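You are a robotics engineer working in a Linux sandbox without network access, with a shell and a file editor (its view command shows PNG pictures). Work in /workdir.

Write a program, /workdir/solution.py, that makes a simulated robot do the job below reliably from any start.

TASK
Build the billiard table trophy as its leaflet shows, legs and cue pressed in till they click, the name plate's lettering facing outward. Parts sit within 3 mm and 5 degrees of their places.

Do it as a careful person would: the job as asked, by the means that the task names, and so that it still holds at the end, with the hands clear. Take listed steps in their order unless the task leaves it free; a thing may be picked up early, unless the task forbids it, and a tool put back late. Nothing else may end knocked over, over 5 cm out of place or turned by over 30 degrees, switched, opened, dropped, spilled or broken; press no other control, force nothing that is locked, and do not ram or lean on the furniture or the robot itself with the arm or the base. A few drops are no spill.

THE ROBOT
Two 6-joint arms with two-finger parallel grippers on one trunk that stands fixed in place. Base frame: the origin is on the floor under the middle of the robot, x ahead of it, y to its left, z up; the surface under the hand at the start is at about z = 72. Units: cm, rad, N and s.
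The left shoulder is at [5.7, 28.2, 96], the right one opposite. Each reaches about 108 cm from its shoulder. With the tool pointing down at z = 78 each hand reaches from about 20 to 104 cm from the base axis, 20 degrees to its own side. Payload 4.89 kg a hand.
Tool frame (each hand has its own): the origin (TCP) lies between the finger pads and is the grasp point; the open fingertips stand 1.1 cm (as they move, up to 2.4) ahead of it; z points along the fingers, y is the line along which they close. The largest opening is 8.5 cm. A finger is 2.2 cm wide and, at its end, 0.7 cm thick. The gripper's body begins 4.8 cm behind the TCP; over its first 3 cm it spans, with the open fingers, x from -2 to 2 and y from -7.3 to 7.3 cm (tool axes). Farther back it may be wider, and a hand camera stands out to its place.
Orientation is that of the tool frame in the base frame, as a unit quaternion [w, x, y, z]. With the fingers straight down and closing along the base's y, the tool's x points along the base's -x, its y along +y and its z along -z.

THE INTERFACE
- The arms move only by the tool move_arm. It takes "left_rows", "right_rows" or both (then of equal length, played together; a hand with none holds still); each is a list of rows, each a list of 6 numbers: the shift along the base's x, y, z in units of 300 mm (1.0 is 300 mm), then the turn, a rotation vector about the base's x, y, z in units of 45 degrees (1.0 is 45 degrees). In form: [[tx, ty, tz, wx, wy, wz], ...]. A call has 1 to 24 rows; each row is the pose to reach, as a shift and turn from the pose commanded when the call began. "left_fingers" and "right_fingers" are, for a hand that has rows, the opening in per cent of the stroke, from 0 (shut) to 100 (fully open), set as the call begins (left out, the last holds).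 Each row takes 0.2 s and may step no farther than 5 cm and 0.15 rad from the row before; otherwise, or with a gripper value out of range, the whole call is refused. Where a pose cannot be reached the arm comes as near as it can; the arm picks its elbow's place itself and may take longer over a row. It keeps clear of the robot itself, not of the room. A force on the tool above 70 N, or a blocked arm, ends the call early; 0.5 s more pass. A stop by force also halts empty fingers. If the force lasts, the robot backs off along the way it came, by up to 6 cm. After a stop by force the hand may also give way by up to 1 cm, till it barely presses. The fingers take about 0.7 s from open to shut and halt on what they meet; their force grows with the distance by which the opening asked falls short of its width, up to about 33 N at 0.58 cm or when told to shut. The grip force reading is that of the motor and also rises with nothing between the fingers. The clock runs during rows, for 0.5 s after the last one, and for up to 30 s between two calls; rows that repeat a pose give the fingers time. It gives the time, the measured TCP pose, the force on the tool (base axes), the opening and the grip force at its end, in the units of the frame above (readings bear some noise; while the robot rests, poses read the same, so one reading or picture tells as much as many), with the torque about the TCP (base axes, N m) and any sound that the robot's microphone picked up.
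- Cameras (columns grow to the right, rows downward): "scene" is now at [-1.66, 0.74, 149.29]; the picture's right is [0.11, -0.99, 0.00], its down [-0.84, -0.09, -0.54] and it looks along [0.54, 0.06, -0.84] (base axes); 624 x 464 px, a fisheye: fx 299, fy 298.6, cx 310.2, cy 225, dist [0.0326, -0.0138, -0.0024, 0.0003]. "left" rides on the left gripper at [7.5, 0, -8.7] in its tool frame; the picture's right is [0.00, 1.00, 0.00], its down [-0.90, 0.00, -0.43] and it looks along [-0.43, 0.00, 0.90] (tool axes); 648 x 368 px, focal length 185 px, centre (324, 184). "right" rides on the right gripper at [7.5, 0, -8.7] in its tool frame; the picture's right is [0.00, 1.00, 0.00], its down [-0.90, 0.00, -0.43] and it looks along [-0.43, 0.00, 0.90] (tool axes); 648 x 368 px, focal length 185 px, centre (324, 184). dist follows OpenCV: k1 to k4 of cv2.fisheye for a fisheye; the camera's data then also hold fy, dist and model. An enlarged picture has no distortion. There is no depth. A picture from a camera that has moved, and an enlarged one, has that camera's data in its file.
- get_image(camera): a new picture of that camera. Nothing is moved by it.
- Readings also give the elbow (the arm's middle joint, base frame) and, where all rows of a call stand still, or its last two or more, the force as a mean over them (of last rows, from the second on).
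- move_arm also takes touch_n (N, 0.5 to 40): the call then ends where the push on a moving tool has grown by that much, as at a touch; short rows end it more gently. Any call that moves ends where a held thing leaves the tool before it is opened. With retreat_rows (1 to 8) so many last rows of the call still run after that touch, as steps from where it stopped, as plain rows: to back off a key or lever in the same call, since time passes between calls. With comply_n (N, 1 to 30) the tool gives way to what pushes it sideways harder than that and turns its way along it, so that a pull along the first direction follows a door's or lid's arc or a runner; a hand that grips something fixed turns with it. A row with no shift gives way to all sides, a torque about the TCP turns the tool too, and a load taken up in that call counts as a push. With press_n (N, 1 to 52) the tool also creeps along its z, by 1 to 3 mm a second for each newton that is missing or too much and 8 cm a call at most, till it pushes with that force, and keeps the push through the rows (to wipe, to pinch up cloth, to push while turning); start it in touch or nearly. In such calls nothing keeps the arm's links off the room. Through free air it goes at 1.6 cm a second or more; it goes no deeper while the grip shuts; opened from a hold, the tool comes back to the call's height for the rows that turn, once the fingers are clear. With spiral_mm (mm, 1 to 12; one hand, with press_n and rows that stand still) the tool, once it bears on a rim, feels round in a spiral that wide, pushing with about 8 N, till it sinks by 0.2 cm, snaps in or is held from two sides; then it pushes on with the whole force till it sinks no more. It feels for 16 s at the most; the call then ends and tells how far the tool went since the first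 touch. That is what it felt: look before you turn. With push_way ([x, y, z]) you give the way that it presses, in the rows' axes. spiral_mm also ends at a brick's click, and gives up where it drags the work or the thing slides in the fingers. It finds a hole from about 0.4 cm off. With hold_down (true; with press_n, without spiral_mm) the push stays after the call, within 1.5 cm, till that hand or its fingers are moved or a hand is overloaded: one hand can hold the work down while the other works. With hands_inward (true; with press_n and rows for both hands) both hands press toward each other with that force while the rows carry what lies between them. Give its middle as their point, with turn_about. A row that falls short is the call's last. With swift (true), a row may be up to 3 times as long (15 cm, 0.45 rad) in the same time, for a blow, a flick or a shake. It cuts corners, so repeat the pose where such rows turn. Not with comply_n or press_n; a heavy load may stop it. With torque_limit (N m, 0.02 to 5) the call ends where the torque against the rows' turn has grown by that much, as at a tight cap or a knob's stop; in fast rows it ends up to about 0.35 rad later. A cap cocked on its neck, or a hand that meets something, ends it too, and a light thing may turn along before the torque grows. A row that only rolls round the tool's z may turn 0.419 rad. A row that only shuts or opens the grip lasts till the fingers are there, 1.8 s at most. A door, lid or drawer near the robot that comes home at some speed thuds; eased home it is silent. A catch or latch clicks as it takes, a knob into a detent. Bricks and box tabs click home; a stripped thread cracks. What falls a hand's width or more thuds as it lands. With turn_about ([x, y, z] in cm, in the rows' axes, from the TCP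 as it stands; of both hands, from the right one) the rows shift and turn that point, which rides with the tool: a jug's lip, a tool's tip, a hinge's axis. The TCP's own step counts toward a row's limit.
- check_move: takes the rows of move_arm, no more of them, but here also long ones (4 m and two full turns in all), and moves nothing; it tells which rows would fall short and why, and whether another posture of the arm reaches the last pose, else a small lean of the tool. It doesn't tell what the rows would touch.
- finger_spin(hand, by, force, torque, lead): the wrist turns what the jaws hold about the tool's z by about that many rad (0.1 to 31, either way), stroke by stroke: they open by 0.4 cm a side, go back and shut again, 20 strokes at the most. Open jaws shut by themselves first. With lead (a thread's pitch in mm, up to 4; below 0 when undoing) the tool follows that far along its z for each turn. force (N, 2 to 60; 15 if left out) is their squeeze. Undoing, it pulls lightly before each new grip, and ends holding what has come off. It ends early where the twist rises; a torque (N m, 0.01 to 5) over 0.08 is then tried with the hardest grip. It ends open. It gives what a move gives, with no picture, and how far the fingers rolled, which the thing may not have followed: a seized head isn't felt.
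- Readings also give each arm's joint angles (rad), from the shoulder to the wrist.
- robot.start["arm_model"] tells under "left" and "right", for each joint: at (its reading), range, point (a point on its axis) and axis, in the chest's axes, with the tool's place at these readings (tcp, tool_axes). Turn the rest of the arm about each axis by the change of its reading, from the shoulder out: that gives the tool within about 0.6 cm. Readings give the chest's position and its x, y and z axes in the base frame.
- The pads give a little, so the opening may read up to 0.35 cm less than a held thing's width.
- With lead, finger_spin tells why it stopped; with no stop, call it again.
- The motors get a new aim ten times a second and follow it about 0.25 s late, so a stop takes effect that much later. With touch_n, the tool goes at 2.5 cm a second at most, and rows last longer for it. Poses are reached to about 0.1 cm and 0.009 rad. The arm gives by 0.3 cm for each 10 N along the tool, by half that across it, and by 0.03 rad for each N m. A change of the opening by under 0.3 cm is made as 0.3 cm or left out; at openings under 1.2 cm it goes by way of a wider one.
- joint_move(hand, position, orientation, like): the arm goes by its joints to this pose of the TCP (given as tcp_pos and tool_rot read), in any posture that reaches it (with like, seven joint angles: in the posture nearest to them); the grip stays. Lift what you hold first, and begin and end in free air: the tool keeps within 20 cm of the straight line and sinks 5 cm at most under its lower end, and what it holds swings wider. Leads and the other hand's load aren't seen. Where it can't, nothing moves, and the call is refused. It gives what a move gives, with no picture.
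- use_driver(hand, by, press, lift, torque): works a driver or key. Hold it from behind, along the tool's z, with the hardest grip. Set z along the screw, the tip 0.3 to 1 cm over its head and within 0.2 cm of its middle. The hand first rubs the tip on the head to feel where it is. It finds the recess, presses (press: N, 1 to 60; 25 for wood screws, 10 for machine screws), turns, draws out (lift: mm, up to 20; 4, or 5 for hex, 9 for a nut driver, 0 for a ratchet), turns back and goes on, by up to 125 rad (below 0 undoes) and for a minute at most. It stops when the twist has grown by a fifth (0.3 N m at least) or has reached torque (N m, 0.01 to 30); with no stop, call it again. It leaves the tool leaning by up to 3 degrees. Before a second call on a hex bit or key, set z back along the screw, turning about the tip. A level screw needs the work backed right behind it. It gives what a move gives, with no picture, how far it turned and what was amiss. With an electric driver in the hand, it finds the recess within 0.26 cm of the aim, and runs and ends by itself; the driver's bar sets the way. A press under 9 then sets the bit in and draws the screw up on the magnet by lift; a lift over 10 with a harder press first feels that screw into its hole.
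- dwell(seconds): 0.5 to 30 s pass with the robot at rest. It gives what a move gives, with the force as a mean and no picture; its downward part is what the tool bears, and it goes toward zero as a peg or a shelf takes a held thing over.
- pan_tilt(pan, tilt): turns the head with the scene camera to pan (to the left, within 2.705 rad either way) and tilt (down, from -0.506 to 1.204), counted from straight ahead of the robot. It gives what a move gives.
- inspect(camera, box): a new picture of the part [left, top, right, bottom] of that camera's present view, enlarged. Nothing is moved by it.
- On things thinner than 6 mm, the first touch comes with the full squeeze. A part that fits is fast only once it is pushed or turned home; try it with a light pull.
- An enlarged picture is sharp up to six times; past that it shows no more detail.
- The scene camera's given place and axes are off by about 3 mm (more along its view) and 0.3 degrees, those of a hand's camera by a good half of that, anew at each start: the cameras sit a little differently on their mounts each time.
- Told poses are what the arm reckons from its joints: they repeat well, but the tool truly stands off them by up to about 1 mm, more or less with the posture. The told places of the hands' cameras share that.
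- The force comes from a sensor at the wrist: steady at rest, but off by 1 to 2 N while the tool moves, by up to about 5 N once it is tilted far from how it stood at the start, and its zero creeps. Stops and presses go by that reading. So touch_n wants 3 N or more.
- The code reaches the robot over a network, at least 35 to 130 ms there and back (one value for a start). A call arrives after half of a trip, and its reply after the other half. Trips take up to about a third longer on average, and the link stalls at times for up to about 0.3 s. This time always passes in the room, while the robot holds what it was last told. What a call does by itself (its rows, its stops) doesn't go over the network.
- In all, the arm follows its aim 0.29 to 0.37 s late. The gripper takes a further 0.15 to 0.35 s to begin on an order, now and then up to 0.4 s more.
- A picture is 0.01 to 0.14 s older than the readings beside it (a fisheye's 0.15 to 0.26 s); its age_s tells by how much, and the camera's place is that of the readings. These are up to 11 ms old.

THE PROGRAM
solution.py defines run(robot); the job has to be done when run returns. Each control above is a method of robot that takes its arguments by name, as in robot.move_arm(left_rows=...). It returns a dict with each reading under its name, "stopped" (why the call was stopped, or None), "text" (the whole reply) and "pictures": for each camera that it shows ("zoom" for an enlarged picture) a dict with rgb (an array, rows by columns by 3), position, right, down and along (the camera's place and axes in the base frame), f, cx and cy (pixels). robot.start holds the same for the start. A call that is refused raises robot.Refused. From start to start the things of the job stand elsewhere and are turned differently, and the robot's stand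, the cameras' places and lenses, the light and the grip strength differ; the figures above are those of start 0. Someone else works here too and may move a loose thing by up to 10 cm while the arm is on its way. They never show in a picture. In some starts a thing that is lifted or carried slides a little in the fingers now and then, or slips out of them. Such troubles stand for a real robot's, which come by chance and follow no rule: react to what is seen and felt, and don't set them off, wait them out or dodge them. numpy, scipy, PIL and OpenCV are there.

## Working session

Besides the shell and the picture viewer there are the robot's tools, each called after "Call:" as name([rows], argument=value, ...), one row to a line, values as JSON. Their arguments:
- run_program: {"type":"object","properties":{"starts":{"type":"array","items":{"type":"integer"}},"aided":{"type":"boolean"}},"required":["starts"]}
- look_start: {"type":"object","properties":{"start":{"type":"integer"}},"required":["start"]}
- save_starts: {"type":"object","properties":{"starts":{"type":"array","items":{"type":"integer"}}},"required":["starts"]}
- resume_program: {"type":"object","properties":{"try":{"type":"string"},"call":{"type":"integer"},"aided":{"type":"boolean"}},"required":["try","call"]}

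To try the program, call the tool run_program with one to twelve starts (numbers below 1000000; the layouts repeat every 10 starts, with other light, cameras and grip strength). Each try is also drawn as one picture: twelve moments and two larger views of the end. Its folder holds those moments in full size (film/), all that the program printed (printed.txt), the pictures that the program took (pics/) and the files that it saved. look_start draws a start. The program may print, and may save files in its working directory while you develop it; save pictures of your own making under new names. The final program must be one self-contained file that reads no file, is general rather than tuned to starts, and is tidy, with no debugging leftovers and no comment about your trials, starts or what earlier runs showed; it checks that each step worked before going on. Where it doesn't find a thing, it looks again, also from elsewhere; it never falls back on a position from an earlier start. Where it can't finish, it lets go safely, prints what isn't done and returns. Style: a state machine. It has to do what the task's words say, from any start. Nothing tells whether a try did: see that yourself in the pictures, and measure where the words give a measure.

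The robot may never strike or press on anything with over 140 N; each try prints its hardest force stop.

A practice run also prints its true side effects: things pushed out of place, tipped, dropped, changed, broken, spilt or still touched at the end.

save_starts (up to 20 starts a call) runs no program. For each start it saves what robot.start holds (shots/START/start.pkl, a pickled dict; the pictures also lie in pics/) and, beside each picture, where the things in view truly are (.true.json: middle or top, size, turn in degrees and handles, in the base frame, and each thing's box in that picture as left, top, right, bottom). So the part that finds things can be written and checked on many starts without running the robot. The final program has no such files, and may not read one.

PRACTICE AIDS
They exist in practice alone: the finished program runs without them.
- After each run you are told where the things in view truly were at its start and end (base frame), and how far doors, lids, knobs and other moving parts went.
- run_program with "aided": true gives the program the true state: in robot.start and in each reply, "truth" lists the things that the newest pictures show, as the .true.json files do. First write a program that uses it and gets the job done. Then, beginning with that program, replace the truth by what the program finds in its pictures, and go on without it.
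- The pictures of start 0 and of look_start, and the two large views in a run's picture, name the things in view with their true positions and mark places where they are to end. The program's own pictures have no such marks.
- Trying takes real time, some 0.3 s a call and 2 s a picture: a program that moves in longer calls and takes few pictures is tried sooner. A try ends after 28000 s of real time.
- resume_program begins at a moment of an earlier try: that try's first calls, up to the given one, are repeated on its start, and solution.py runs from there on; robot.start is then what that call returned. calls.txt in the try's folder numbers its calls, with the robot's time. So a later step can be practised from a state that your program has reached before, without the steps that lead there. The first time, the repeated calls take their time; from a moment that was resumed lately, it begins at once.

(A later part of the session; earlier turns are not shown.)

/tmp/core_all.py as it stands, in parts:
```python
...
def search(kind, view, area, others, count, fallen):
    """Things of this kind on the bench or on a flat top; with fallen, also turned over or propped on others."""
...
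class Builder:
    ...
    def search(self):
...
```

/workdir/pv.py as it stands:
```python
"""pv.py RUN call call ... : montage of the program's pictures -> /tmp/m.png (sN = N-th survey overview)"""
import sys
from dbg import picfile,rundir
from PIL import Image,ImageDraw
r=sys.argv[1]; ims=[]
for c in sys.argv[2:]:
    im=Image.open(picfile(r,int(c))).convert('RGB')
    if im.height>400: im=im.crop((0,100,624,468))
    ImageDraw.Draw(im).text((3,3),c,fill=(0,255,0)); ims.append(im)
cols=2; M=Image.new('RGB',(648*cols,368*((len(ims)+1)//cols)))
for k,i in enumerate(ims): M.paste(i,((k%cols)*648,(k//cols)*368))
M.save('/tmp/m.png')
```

```bash
cd /workdir; python3 pv.py 035_start65 307 325 326 340 366 367
```

```text
Traceback (most recent call last):
  File "/workdir/pv.py", line 7, in <module>
    im=Image.open(picfile(r,int(c))).convert('RGB')
                  ~~~~~~~^^^^^^^^^^
  File "/workdir/dbg.py", line 16, in picfile
    return fs[ids.index(call)-len(ids)]
              ~~~~~~~~~^^^^^^
ValueError: 325 is not in list
```

View /tmp/m.png

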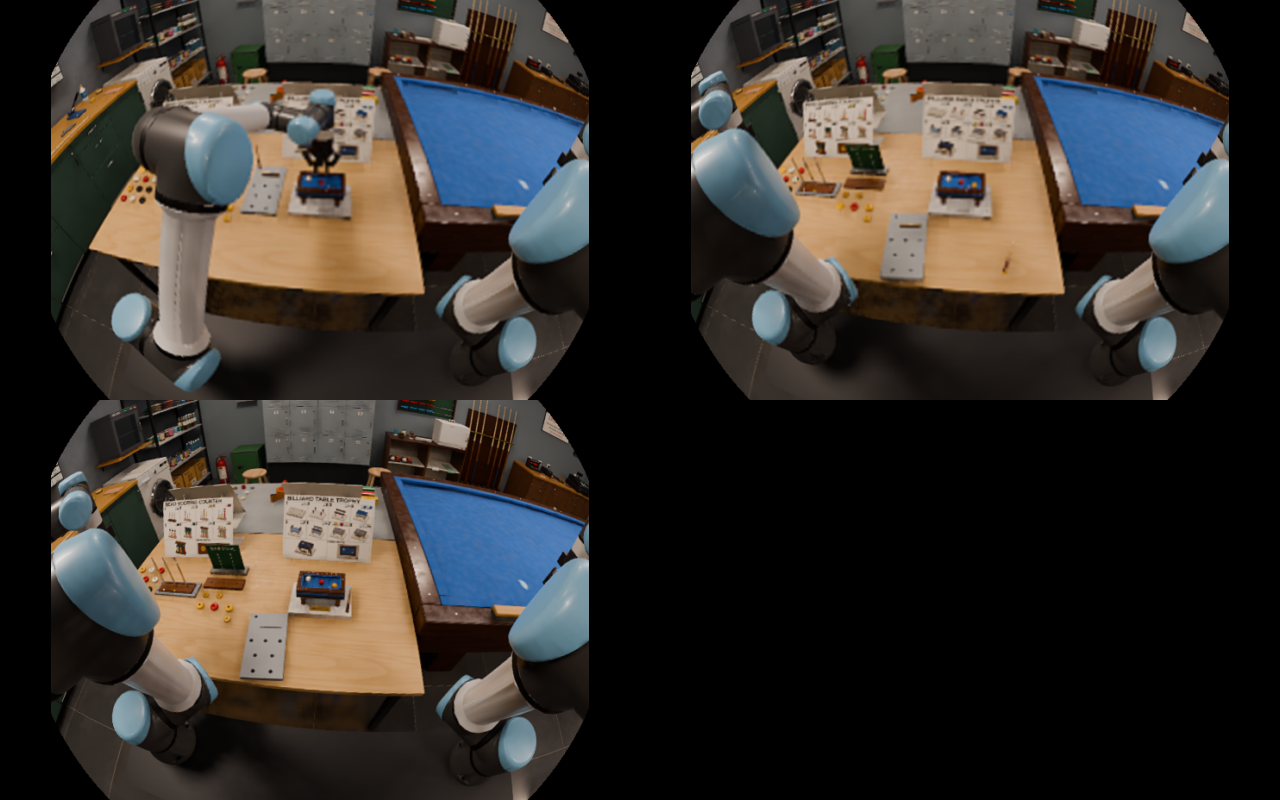

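```bash
cd /workdir; sed -n 305,345p runs/035_start65/calls.txt | tr '\n' ';'; python3 pv.py 035_start65 307 324 326 339 363 367
```

```text
305 454.6 s move_arm;306 456.6 s move_arm;307 456.7 s inspect;308 459.9 s move_arm;309 461.4 s dwell;310 463.1 s move_arm;311 468.6 s move_arm;312 469.4 s move_arm;313 474.5 s move_arm;314 474.5 s inspect;315 474.6 s inspect;316 474.6 s inspect;317 474.6 s inspect;318 474.7 s inspect;319 474.7 s inspect;320 474.8 s inspect;321 474.8 s inspect;322 474.9 s inspect;323 483.4 s move_arm;324 483.4 s inspect;325 488.8 s move_arm;326 488.9 s inspect;327 495.0 s move_arm;328 497.9 s move_arm;329 497.9 s inspect;330 497.9 s inspect;331 498.0 s inspect;332 498.0 s inspect;333 498.1 s inspect;334 498.1 s inspect;335 498.2 s inspect;336 498.2 s inspect;337 498.3 s inspect;338 504.1 s move_arm;339 504.2 s inspect;340 508.8 s move_arm;341 508.9 s inspect;342 512.6 s move_arm;343 512.7 s inspect;344 512.7 s inspect;345 512.8 s inspect;Traceback (most recent call last):
  File "/workdir/pv.py", line 7, in <module>
    im=Image.open(picfile(r,int(c))).convert('RGB')
                  ~~~~~~~^^^^^^^^^^
  File "/workdir/dbg.py", line 16, in picfile
    return fs[ids.index(call)-len(ids)]
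              ~~~~~~~~~^^^^^^
ValueError: 363 is not in list
```

View /tmp/m.png

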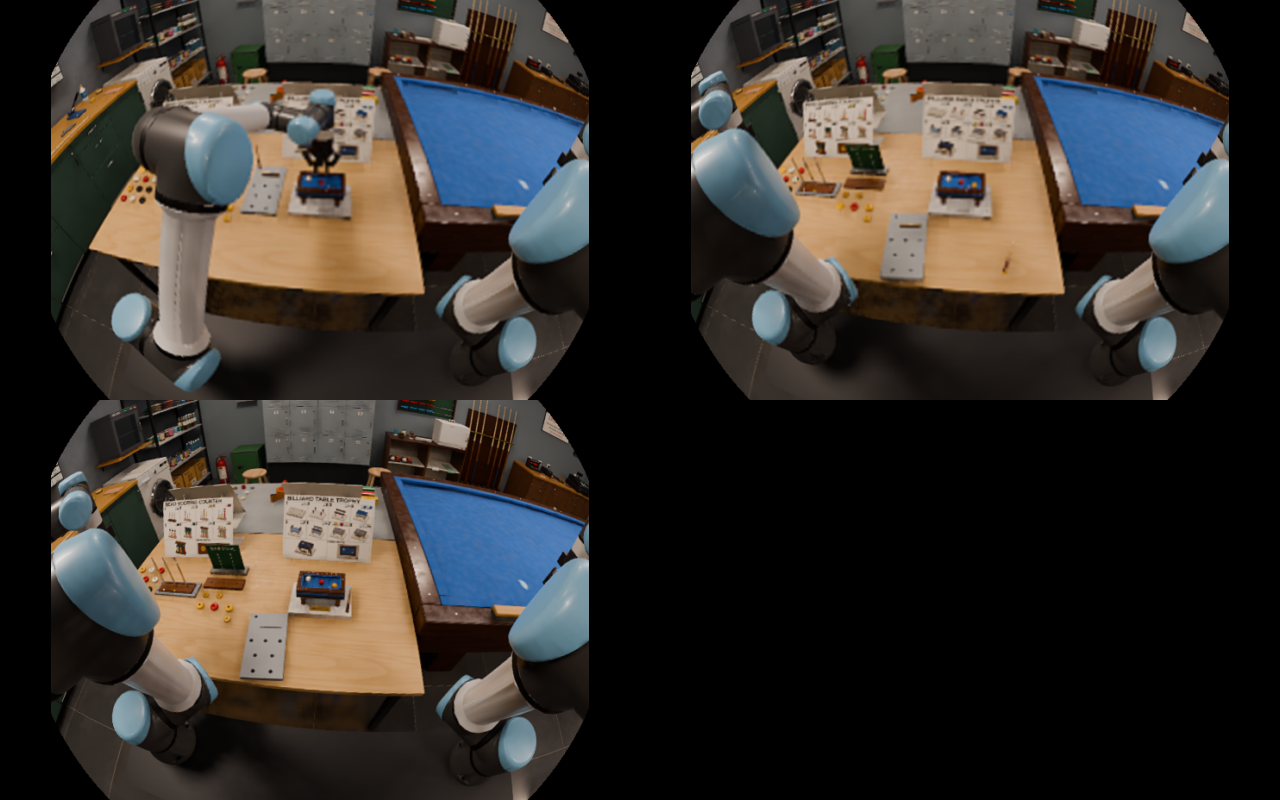

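```bash
cd /workdir; sed -n 1,30p dbg.py; python3 - <<'EOF'
s=open('dbg.py').read()
s=s.replace("    return fs[ids.index(call)-len(ids)]","    call=min(ids,key=lambda i:abs(i-call)+0.1*(i>call))\n    return fs[ids.index(call)-len(ids)]")
open('dbg.py','w').write(s)
EOF
rm /tmp/m.png; python3 pv.py 035_start65 307 324 326 339 364 367 && echo ok
```

```text
"""dbg.py RUN out idx...   draws recorded fits;  dbg.py RUN list [from to]"""
import sys,pickle,os
from devlib import *
C=core()
def rundir(r): return glob.glob(f'/workdir/runs/{r}*')[0] if not os.path.isdir(r) else r
def records(r):
    out=[]
    with open(rundir(r)+'/fits.pkl','rb') as f:
        while True:
            try: out.append(pickle.load(f))
            except EOFError: return out
def solids(d): return C.Solids(d['poses'],d['halves'],d['kinds'])
def picfile(r,call):
    d=rundir(r); ids=[int(l.split()[0]) for l in open(d+'/calls.txt') if l.split()[3]=='inspect']
    fs=sorted(glob.glob(d+'/pics/*_zoom.png'),key=lambda f:int(os.path.basename(f).split('_')[0]))
    return fs[ids.index(call)-len(ids)]
def views(r,rec):
    out=[]
    for i,cam,bench,bl in rec['views']:
        f=[picfile(r,i)]
        v=C.View(load(f[0]),bench,blockers=solids(bl)); v.camera=cam; out.append(v)
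    return out
def shape(kind):
    if kind in C.SHAPES: return C.SHAPES[kind]
    s=C.Shape().add(C.SHAPES['plinth'],np.eye(4))
    for st in C.leaflet_steps()[:kind+1]:
        if st.kind not in C.BALLS: s.add(C.SHAPES[st.kind],st.seat)
    return s.done()
def survey(r,first=None):
    d=rundir(r); L=[l.split() for l in open(d+'/calls.txt')]
ok
```

View /tmp/m.png

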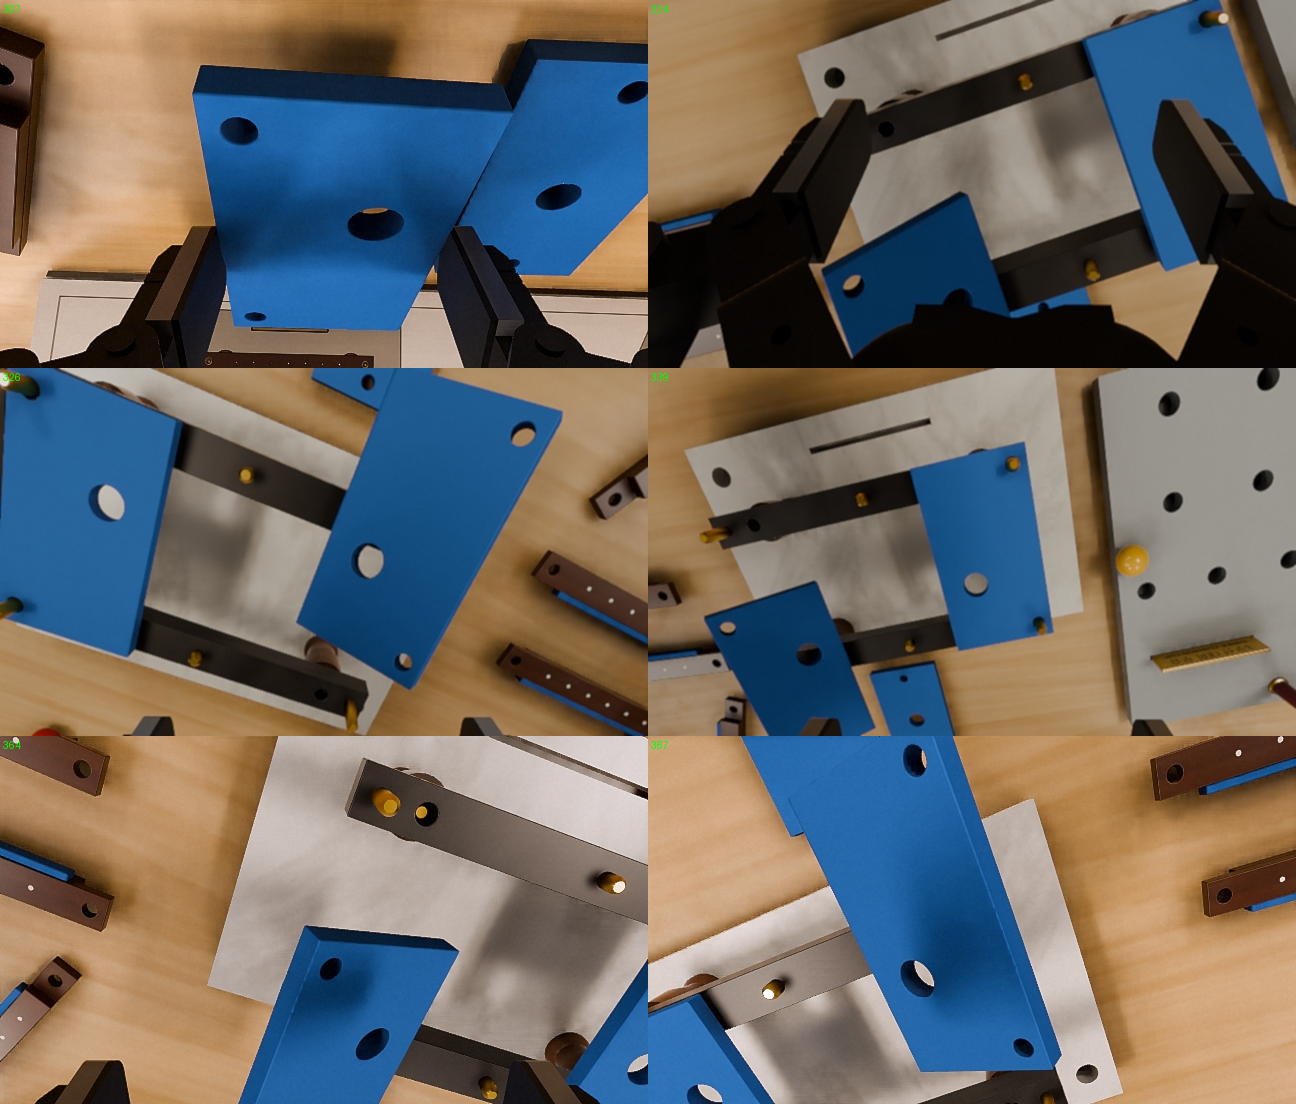

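```bash
cd /workdir; awk '$1>=753' runs/035_start65/log.txt | grep -v 'doubt\|vantage\|rested\|studied\|== SEARCH\|== CHOOSE\|== STUDY' | head -150 | cut -c1-170
```

```text
753 1029.1   study end slate (95.49 8.25 71.98 | -0.7 0.7 -87.9) 0.37 moved [ 3.21 -0.35 -1.88] 3.12
763 1034.9   found end slate (81.98 0.04 74.66 | -3.1 6.7 -1.2) 0.30
767 1045.8   study end slate (82.44 5.06 75.71 | 4.2 1.2 -179.7) 0.07 moved [0.4  5.03 1.05] 3.13
798 1064.8   found end slate (84.29 7.25 74.78 | -10.0 -12.9 -89.9) 0.27
803 1079.6   study end slate (88.57 7.80 71.98 | -2.1 3.6 -87.8) 0.17 moved [ 4.22  0.43 -2.79] 0.32
813 1081.6   gone middle slate (95.48 8.13 71.91 | -0.3 0.1 -88.0) 0.23
813 1081.6   found end slate (87.37 4.11 75.26 | 35.4 5.6 93.1) 0.29
818 1097.5   study end slate (86.86 6.15 76.02 | -50.3 9.4 -87.1) 0.12 moved [-0.43  1.96  0.67] 2.97
828 1101.7   found end slate (89.69 7.35 74.70 | -1.9 -4.6 -87.1) 0.30
832 1113.3   study end slate (93.16 8.02 72.59 | -15.4 2.7 -87.8) 0.22 moved [ 3.58  0.62 -2.13] 0.27
843 1121.6   found middle slate (95.49 8.17 71.93 | 0.2 -0.1 92.2) 0.49
843 1121.6   found end slate (85.67 4.61 81.73 | 17.4 -8.2 -86.8) 0.26
847 1133.4   study end slate (85.53 4.35 81.71 | -2.0 -32.2 -86.0) 0.82 moved [-0.01 -0.08 -0.07] 0.53
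847 1133.4   pick left end slate (92.35 0.67 82.92 | 180.0 -20.0 -29.8) cost -1.79
847 1133.4 !! the end slate has to be moved first
847 1133.4 == APPROACH 
850 1140.2   turned 0.21
850 1140.2   near end slate (85.53 4.30 81.69 | -2.1 -31.9 -86.0) merit 0.88 moved [ 0.01 -0.05 -0.02] free 0.89 [ 0.01 -0.01 -0.03]
850 1140.2   pick (92.36 0.63 82.90 | 180.0 -20.0 -29.8) cost -1.89 open 0.00 [-4.6   2.64  0.  ]
850 1140.2 == NUDGE 
858 1161.3   nudged [-4.6   2.58 -0.  ] -0.04 [0.9, -1.1, -0.7]
869 1168.5   found end slate (82.65 5.69 75.67 | -7.1 2.4 100.9) 0.38
876 1190.5   study end slate (81.91 5.76 78.14 | 39.3 -4.5 -80.8) 0.87 moved [-0.97  0.05  2.38] 3.13
876 1190.5   pick left end slate (81.68 5.93 80.74 | -174.1 39.2 -167.1) cost 2.87
876 1190.5 == APPROACH 
881 1203.7   turned 0.06
881 1203.7   near end slate (81.97 5.69 78.10 | 39.2 -4.6 -81.0) merit 0.85 moved [ 0.06 -0.07 -0.04] free 0.85 [0. 0. 0.]
881 1203.7   pick (81.74 5.87 80.70 | -174.1 39.1 -167.2) cost 3.17 open 6.86 None
881 1203.7 == GRASP 
888 1212.6   there 0.82 0.61 [ 0.06 -0.02  0.02]
889 1214.5   down (-0.02 -0.01 -0.01 | 0.4 -0.0 -0.1) width 6.01 5.96 31.80 [0.7, -2.1, -0.3]
890 1216.5 == CARRY 
891 1216.5   held 0 [0.86 0.87 0.86] (-0.00 -0.01 0.04 | -0.5 -1.6 0.0)
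891 1216.5   place (82.47 5.11 82.37 | -179.4 -1.5 -176.5) drop 0 cost 0.13
893 1222.8 == ALIGN 
894 1222.8   held 0 [0.84 0.84 0.84] (-0.08 0.01 -0.00 | -0.1 -0.4 -0.0)
895 1222.8   work q 0.70 moved (0.00 -0.09 0.13 | 0.2 -0.1 -0.7)
897 1225.9     touch  [0.1, -0.1, -1.8] [0.05, -0.03, 0.03]
897 1225.9   aligned [-0.08 -0.07  3.19 -0.08 -0.1   3.2 ]
898 1225.9   held 0 [0.68 0.68 0.68] (0.08 0.01 -0.05 | 0.1 0.0 0.0)
899 1225.9   work q 0.68 moved (-0.00 0.05 -0.07 | -0.2 0.2 0.8)
901 1228.4     touch  [0.1, -0.3, -2.0] [0.1, -0.01, 0.04]
901 1228.4   aligned [0.   0.04 3.24 0.   0.04 3.22]
902 1228.4   held 0 [0.83 0.83 0.83] (-0.08 -0.02 0.03 | -0.0 1.7 0.1)
903 1228.4   work q 0.66 moved (-0.00 -0.08 0.05 | 0.1 -0.1 -0.8)
905 1231.4     touch  [0.5, -0.3, 0.3] [0.02, 0.14, 0.06]
905 1231.4   aligned [-0.08  0.02  2.89 -0.08 -0.    2.84]
905 1231.4 == INSERT 
906 1232.7     touch  [-0.2, 0.1, -1.7] [0.04, -0.03, 0.02]
906 1232.7   insert 4.00 left 2.73 [-0.02 -0.04  2.71 -0.01 -0.05  2.73] [-0.2, 0.1, -1.7]
907 1234.5     touch  [0.4, 0.1, -0.2] [0.1, -0.11, 0.06]
907 1234.5   insert 9.00 left 2.40 [0.07 0.03 2.4  0.07 0.02 2.39] [0.4, 0.1, -0.2]
908 1234.5   held 2 [0.28 0.3  0.87] (-0.00 0.01 -0.05 | 1.1 7.2 0.0)
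909 1234.5   work q 0.68 moved (-0.00 0.09 -0.04 | 0.2 0.1 0.8)
909 1234.5   gauged [-0.17  0.08  3.3  -0.24 -0.08  2.15]
910 1236.3 == ALIGN 
911 1236.3   held 0 [0.88 0.88 0.88] (-0.05 0.01 -0.01 | -0.1 0.0 0.1)
912 1236.3   work q 0.68 moved (-0.00 0.03 -0.01 | 0.1 -0.0 -0.1)
912 1236.3 !! it has slid in the fingers
912 1236.3 == CARRY 
913 1236.3   held 0 [0.87 0.87 0.87] (0.01 -0.00 0.00 | -0.1 -0.1 -0.0)
913 1236.3   place (82.10 5.04 82.32 | 179.6 7.4 -176.4) drop 0 cost 0.15
914 1238.0 == ALIGN 
915 1238.0   held 0 [0.95 0.95 0.95] (0.04 -0.03 0.00 | 0.5 0.1 -0.0)
916 1238.0   work q 0.72 moved (0.02 -0.03 0.02 | -0.2 -0.0 0.1)
918 1241.2     touch  [0.3, -0.8, -1.4] [0.15, 0.02, 0.04]
918 1241.2   aligned [-0.01 -0.01  3.28 -0.01  0.01  3.28]
918 1241.2 == INSERT 
919 1242.2     touch  [0.5, -0.1, -1.9] [0.04, 0.06, 0.03]
919 1242.2   insert 4.00 left 3.24 [ 0.07 -0.02  3.24  0.07 -0.    3.24] [0.5, -0.1, -1.9]
920 1245.0     touch  [0.0, 0.4, 0.8] [-0.02, -0.04, 0.02]
920 1245.0   insert 9.00 left 1.85 [0.1  0.01 1.85 0.1  0.03 1.85] [0.0, 0.4, 0.8]
921 1245.0   held 2 [0.09 0.17 0.87] (-0.10 -0.01 -0.13 | -0.1 12.2 0.0)
922 1245.0   work q 0.70 moved (0.01 0.02 -0.02 | 0.1 0.0 -0.0)
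922 1245.0   gauged [ 0.14  0.    3.27 -0.05  0.04  1.4 ]
923 1246.8 == ALIGN 
924 1246.8   held 0 [0.89 0.89 0.89] (-0.02 -0.00 0.04 | 0.0 0.0 -0.2)
925 1246.8   work q 0.63 moved (-0.00 -0.01 0.00 | -0.2 -0.0 0.0)
925 1246.8 !! it has slid in the fingers
925 1246.8 == CARRY 
926 1246.8   held 0 [0.88 0.88 0.88] (0.00 -0.01 -0.01 | -0.1 -0.0 0.0)
926 1246.8   place (81.84 5.02 82.12 | 179.2 19.4 -176.7) drop 0 cost 0.22
928 1249.4 == ALIGN 
929 1249.4   held 0 [0.94 0.94 0.94] (0.02 0.04 0.01 | 0.1 0.0 0.1)
930 1249.4   work q 0.63 moved (-0.03 -0.00 -0.03 | -0.4 -0.1 0.0)
932 1252.5     touch  [1.1, -1.2, -1.5] [0.19, 0.12, 0.08]
932 1252.5   aligned [-0.12  0.01  3.33 -0.12  0.01  3.29]
932 1252.5 == INSERT 
933 1253.6     touch  [0.3, -0.7, -1.5] [0.13, 0.0, 0.06]
933 1253.6   insert 4.00 left 3.17 [-0.15  0.03  3.17 -0.15  0.03  3.13] [0.3, -0.7, -1.5]
934 1256.2     touch  [3.2, -1.2, -0.8] [0.12, 0.03, 0.09]
934 1256.2   insert 9.00 left 2.01 [-0.05 -0.03  2.01 -0.05 -0.03  1.98] [3.2, -1.2, -0.8]
935 1256.2   held 2 [0.03 0.21 0.88] (-0.08 0.01 -0.09 | -0.2 11.2 -0.1)
936 1256.2   work q 0.58 moved (-0.01 0.05 -0.02 | 0.1 0.2 0.3)
936 1256.2   work q 0.58 moved (0.01 0.05 -0.02 | 0.1 0.3 0.4)
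936 1256.2   gauged [-0.01 -0.04  3.25 -0.19 -0.02  1.52]
937 1258.3 == ALIGN 
938 1258.3   held 0 [0.85 0.85 0.85] (-0.01 -0.02 0.03 | -0.0 -0.0 0.0)
939 1258.3   work q 0.55 moved (0.04 0.00 0.06 | -0.0 -0.3 0.1)
939 1258.3   work q 0.55 moved (0.00 0.02 -0.00 | 0.1 -0.1 0.1)
939 1258.3 !! not to be made out over the work
939 1258.3 == SET_ASIDE 
941 1266.5     touch  [1.1, -0.1, -1.4] [0.02, 0.08, 0.02]
953 1272.9   found end slate (56.85 5.09 71.97 | -0.1 0.1 -135.0) 0.92
953 1272.9 == SURVEY 
964 1282.3   plinth (79.06 10.99 71.97 | -0.1 -0.2 -86.5) 0.72
964 1282.3    
968 1303.0   study end slate (56.84 5.09 71.98 | -0.0 -0.0 -135.1) 0.90 moved [-0.01  0.    0.01] 0.00
968 1303.0   pick left end slate (56.84 5.09 74.14 | -180.0 -0.0 134.9) cost 0.53
968 1303.0 == APPROACH 
971 1309.5   turned 0.66
971 1309.5   near end slate (56.86 5.09 71.93 | -0.3 -0.1 -135.0) merit 0.96 moved [ 0.02 -0.01 -0.05] free 0.96 [-0.  0.  0.]
971 1309.5   pick (56.87 5.08 74.17 | -179.9 -0.3 135.0) cost 0.53 open 6.86 None
971 1309.5 == GRASP 
978 1318.1   there 0.94 1.00 [ 0.01 -0.    0.  ]
979 1320.2   down (-0.05 -0.05 -0.04 | -0.3 0.1 -0.3) width 6.01 5.96 31.90 [0.7, -0.5, 0.7]
980 1322.2 == CARRY 
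981 1322.2   held 0 [0.95 0.95 0.95] (-0.02 0.06 0.00 | -0.1 -0.2 0.3)
981 1322.2   place (80.88 5.06 82.46 | -179.7 -0.3 -176.3) drop 0 cost 0.13
982 1326.9 == ALIGN 
983 1326.9   held 0 [0.93 0.93 0.93] (-0.03 -0.11 -0.01 | 0.2 -0.3 -0.0)
984 1326.9   work q 0.75 moved (0.18 0.10 0.08 | 0.4 0.0 -0.3)
986 1330.0     touch  [0.0, -0.2, -1.9] [0.07, -0.02, 0.04]
986 1330.0   aligned [ 0.   -0.02  3.22  0.   -0.02  3.21]
986 1330.0 == INSERT 
987 1331.3     touch  [0.2, -0.8, -1.7] [0.17, 0.03, 0.04]
987 1331.3   insert 4.00 left 3.09 [-0.01 -0.04  3.09 -0.01 -0.04  3.06] [0.2, -0.8, -1.7]
988 1333.1     touch  [0.4, 0.3, -1.9] [-0.01, 0.07, 0.05]
988 1333.1   insert 9.00 left 2.57 [ 0.01 -0.05  2.57  0.01 -0.05  2.54] [0.4, 0.3, -1.9]
989 1333.1   held 2 [0.24 0.36 0.85] (-0.05 0.03 -0.08 | 1.0 7.6 0.1)
990 1333.1   work q 0.73 moved (-0.05 -0.01 0.01 | -0.1 0.2 0.2)
990 1333.1   gauged [-0.08 -0.04  3.28 -0.15 -0.09  2.12]
991 1334.9 == ALIGN 
992 1334.9   held 0 [0.85 0.85 0.85] (-0.01 0.02 -0.00 | 0.1 0.0 -0.0)
993 1334.9   work q 0.73 moved (0.02 0.02 -0.02 | 0.2 0.0 -0.1)
995 1337.6     touch  [0.6, -0.4, -2.0] [0.09, 0.08, 0.03]
995 1337.6   aligned [-0.02 -0.    3.28 -0.02  0.02  3.31]
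995 1337.6 == INSERT 
996 1338.7     touch  [0.5, -0.3, 0.3] [0.06, 0.16, 0.04]
996 1338.7   insert 4.00 left 3.29 [-0.03 -0.01  3.28 -0.04  0.    3.29] [0.5, -0.3, 0.3]
997 1340.9     touch  [0.1, 0.2, 1.1] [0.04, 0.11, 0.04]
997 1340.9   insert 9.00 left 2.52 [0.06 0.03 2.52 0.06 0.04 2.51] [0.1, 0.2, 1.1]
998 1340.9   held 2 [0.19 0.31 0.92] (-0.08 0.00 -0.08 | 0.4 8.5 0.0)
999 1340.9   work q 0.72 moved (-0.03 0.00 -0.03 | -0.5 -0.2 0.2)
999 1340.9   gauged [-0.04 -0.05  3.25 -0.13 -0.05  2.01]
1000 1342.7 == ALIGN 
1001 1342.7   held 0 [0.91 0.91 0.91] (0.04 0.02 0.00 | 0.1 0.1 -0.1)
1002 1342.7   work q 0.73 moved (-0.04 -0.03 0.01 | 0.0 0.0 0.0)
1002 1342.7 !! it has slid in the fingers
1002 1342.7 == CARRY 
```

```bash
cd /workdir; for f in runs/0{1,2,3}*/log.txt; do python3 - $f <<'EOF'
import sys,re
L=open(sys.argv[1]).read().split('\n')
step=''
for i,l in enumerate(L):
    if '== CHOOSE' in l: step=l.split('CHOOSE')[1].strip()
    if 'slipped out' in l:
        stop=next((x for x in L[max(0,i-4):i] if 'STOP' in x),'')
        row=re.search(r'row (\d+)',stop)
        st=next((x.split()[3] for x in reversed(L[:i-2]) if '==' in x and 'RECOVER' not in x),'')
        n=0;found=''
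        for x in L[i:]:
            if '== SEARCH' in x or '== SURVEY' in x: n+=1
            if ' near ' in x or 'placed' in x: found=x[10:95];break
        print(sys.argv[1][5:16],step,'|',st,'row',row and row.group(1),'searches',n,found)
EOF
done
```

```text
010_start0/ front left leg | INSERT row 3 searches 1   near leg (44.62 41.24 72.99 | -179.8 88.5 -172.0) merit 0.81 seen 1.00 moved [-0.04
016_start0/ right slate | GRASP row 7 searches 1   near end slate (85.18 -0.74 71.99 | -0.4 0.1 -90.0) merit 0.95 moved [ 0.01 -0.01 -
016_start1/ rear left leg | CARRY row 10 searches 1   near leg (50.32 35.83 72.93 | -0.0 89.1 -31.5) merit 0.78 moved [-0.1  -0.23 -0.16]
016_start2/ rear beam | CARRY row 6 searches 1   near beam (50.07 -25.31 71.91 | 0.2 -0.0 -79.7) merit 0.92 moved [-0. -0.  0.] free
016_start2/ right slate | CARRY row 7 searches 1   near end slate (79.29 8.95 72.00 | -0.6 0.0 -101.6) merit 0.86 moved [-0.01  0.   -
016_start2/ rear rail | CARRY row 8 searches 1   near long rail (70.06 -25.61 71.98 | -0.1 0.2 81.1) merit 0.92 moved [ 0.02 -0.01 -
017_start8/ front beam | GRASP row 7 searches 1   near beam (54.40 -19.50 71.99 | 0.0 -0.0 -177.9) merit 0.96 moved [ 0.02  0.01 -0.0
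020_start13 rear right leg | CARRY row 7 searches 1   near leg (74.70 -2.36 75.73 | -0.7 89.0 -90.7) merit 0.72 moved [0.02 0.03 0.03] fr
020_start17 rear right leg | GRASP row 5 searches 1   near leg (83.76 10.34 73.13 | -0.0 89.2 -29.2) merit 0.71 moved [-0.08  0.07  0.06]
020_start17 rear right leg | SET_ASIDE row 22 searches 1   near leg (46.97 12.81 73.12 | 1.2 89.2 -170.0) merit 0.75 moved [-0.01  0.    0.01]
020_start17 middle slate | INSERT row 5 searches 1   placed (-0.03 0.00 0.00 | -0.3 -0.2 -0.0) merit 0.96 [ 0.    0.03  0.03  0.    0.03
021_start21 front right leg | SET_ASIDE row 10 searches 1   near leg (93.99 33.23 73.16 | -0.1 89.1 25.4) merit 0.72 moved [0.01 0.04 0.02] fre
021_start21 front beam | CARRY row 5 searches 52   near beam (51.58 -3.17 72.00 | -0.1 -0.0 104.5) merit 0.18 moved [-0.16  0.07  0.01
021_start23 right slate | GRASP row 7 searches 1   near end slate (85.33 12.59 72.02 | -0.6 -0.0 -91.3) merit 0.87 moved [ 0.02 -0.02 
021_start23 middle slate | CARRY row 6 searches 1   near middle slate (85.22 4.38 71.99 | -0.5 -0.1 -90.0) merit 0.94 moved [-0.02 -0.0
021_start23 front rail | CARRY row 6 searches 1   near long rail (76.20 -19.57 72.01 | -0.1 -0.1 89.0) merit 0.90 moved [-0.02  0.02 
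021_start23 name plate | CARRY row 4 searches 1    near plate (80.40 25.01 72.40 | 0.2 1.1 -93.5) merit 0.57 moved [ 0.08  0.05 -0.03
023_start30 left rail | CARRY row None searches 1   near short rail (50.49 -8.64 72.00 | -0.0 -0.3 -154.9) merit 0.79 moved [ 0.05 -0.0
023_start30 right rail | CARRY row None searches 1   near short rail (52.32 0.83 71.98 | 0.0 0.4 -19.3) merit 0.79 moved [-0.02 -0.04 -0
023_start30 rear rail | CARRY row None searches 1   near long rail (83.38 -15.63 72.01 | 0.0 -0.0 96.1) merit 0.83 moved [-0.    0.    
023_start30 front rail | TURN_OVER row None searches 1    near long rail (69.28 8.77 81.82 | 0.3 -5.5 -111.8) merit 0.92 moved [0.02 0.02 0.
023_start30 white ball | CARRY row None searches 1    near white ball (72.56 7.76 82.19 | 0.0 -0.0 0.1) merit 0.84 moved [-0.03 -0.02 -0
023_start30 red ball | CARRY row None searches 1    near red ball (55.10 -9.92 73.09 | -0.0 0.0 0.2) merit 0.79 moved [-0.02 -0.02 -0.
023_start30 cue | CARRY row None searches 21 2   near cue (51.97 0.18 72.74 | 179.9 88.0 -88.4) merit 0.36 moved [ 0.01 -0.09 -0.1
024_start30 rear rail | CARRY row None searches 1   near long rail (60.70 14.91 77.23 | 1.5 32.5 179.9) merit 0.65 moved [-0.05  0.02  
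024_start30 front rail | CARRY row None searches 1   near long rail (44.61 -12.53 72.92 | 90.9 0.1 -103.8) merit 0.65 moved [ 0.03  0.01
024_start30 cue | CARRY row None searches 1    near cue (51.14 -0.26 72.77 | -179.3 87.1 -76.5) merit 0.78 moved [ 0.01 -0.05 -0.
024_start30 name plate | CARRY row None searches 1    near plate (47.02 -4.78 71.86 | -86.1 1.3 49.5) merit 0.84 moved [-0.03 -0.02 -0.0
025_start30 name plate | CARRY row None searches 1    near plate (43.44 -2.06 71.94 | -89.7 1.4 -148.3) merit 0.89 moved [ 0.01  0.1  -0
025_start30 name plate | CARRY row None searches 1    near plate (46.85 4.72 71.95 | -90.0 0.1 -179.9) merit 0.82 moved [ 0.11 -0.   -0.
025_start30 name plate | CARRY row None searches 1    near plate (56.62 5.25 72.02 | -89.9 -0.1 3.1) merit 0.62 moved [ 0.03  0.14 -0.11
027_start29 front beam | CARRY row 5 searches 1   near beam (74.30 -19.97 71.98 | -0.2 0.1 89.6) merit 0.62 moved [-0.02  0.05 -0.02]
027_start29 right slate | CARRY row 4 searches 1   near end slate (95.00 13.79 71.99 | 0.3 0.0 -89.3) merit 0.96 moved [0.   0.   0.01
027_start29 middle slate | CARRY row 6 searches 1   near middle slate (95.39 2.80 72.01 | 0.1 0.0 -87.8) merit 0.98 moved [-0.02  0.01 
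027_start33 left slate | CARRY row 21 searches 1   placed (0.32 -0.21 -0.47 | -0.4 -1.4 -0.1) merit 0.55 [ 0.21  0.31 -0.38  0.21  0.3
027_start33 left rail | GRASP row 7 searches 1   near short rail (84.40 -16.78 71.97 | -0.0 -0.2 158.7) merit 0.76 moved [ 0.   -0.0
027_start34 front rail | CARRY row 7 searches 1   near long rail (47.98 -12.47 73.39 | -180.0 0.1 -1.1) merit 0.81 moved [ 0.06  0.01
029_start36 rear right leg | CARRY row 19 searches 1   near leg (72.56 5.93 75.61 | 50.1 87.3 -33.4) merit 0.73 moved [ 0.16 -0.11  0.04] 
029_start41 name plate | CARRY row 14 searches 4    near plate (79.56 -15.15 71.98 | 0.5 0.0 -96.0) merit 0.86 moved [ 0.01 -0.03  0.0
029_start42 rear beam | CARRY row 9 searches 1   near beam (42.48 -0.23 72.01 | 0.0 0.2 -103.2) merit 0.97 moved [ 0.03  0.19 -0.01]
029_start42 name plate | GRASP row 7 searches 1    near plate (77.64 18.76 72.27 | -2.7 0.5 -92.0) merit 0.76 moved [ 0.02  0.01 -0. 
029_start47 name plate | CARRY row 6 searches 1    near plate (65.24 -5.41 74.77 | -90.2 -0.1 90.4) merit 0.73 moved [-0.09 -0.03  0.
031_start47 name plate | ALIGN row 5 searches 15 0   placed (-0.02 0.17 -0.06 | 0.8 1.1 -0.1) merit 0.40 [ 0.18  0.02 -0.    0.17  0.0
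033_start48 rear left leg | CARRY row 7 searches 1   near leg (52.46 11.41 73.10 | -0.9 89.1 -147.3) merit 0.82 moved [-0.32 -0.13  0.02
033_start53 middle slate | GRASP row 6 searches 1   near middle slate (85.04 4.54 71.97 | -0.4 0.0 -89.2) merit 0.88 moved [ 0.11 -0.  
034_start48 cue | CARRY row 7 searches 1    near cue (84.72 33.63 72.75 | -0.1 -0.1 -89.9) merit 0.74 moved [0.07 0.08 0.05] f
035_start59 left slate | CARRY row 8 searches 1   near end slate (60.77 2.97 71.96 | -0.4 -0.1 -111.8) merit 0.95 moved [ 0.02 -0.01 
035_start63 rear beam | CARRY row 6 searches 1   near beam (45.36 -8.29 72.00 | -0.1 0.1 -117.6) merit 0.97 moved [ 0.36 -0.38  0.01
035_start65 right slate | CARRY row 14 searches 39    near end slate (85.53 4.30 81.69 | -2.1 -31.9 -86.0) merit 0.88 moved [ 0.01 -0.05
```

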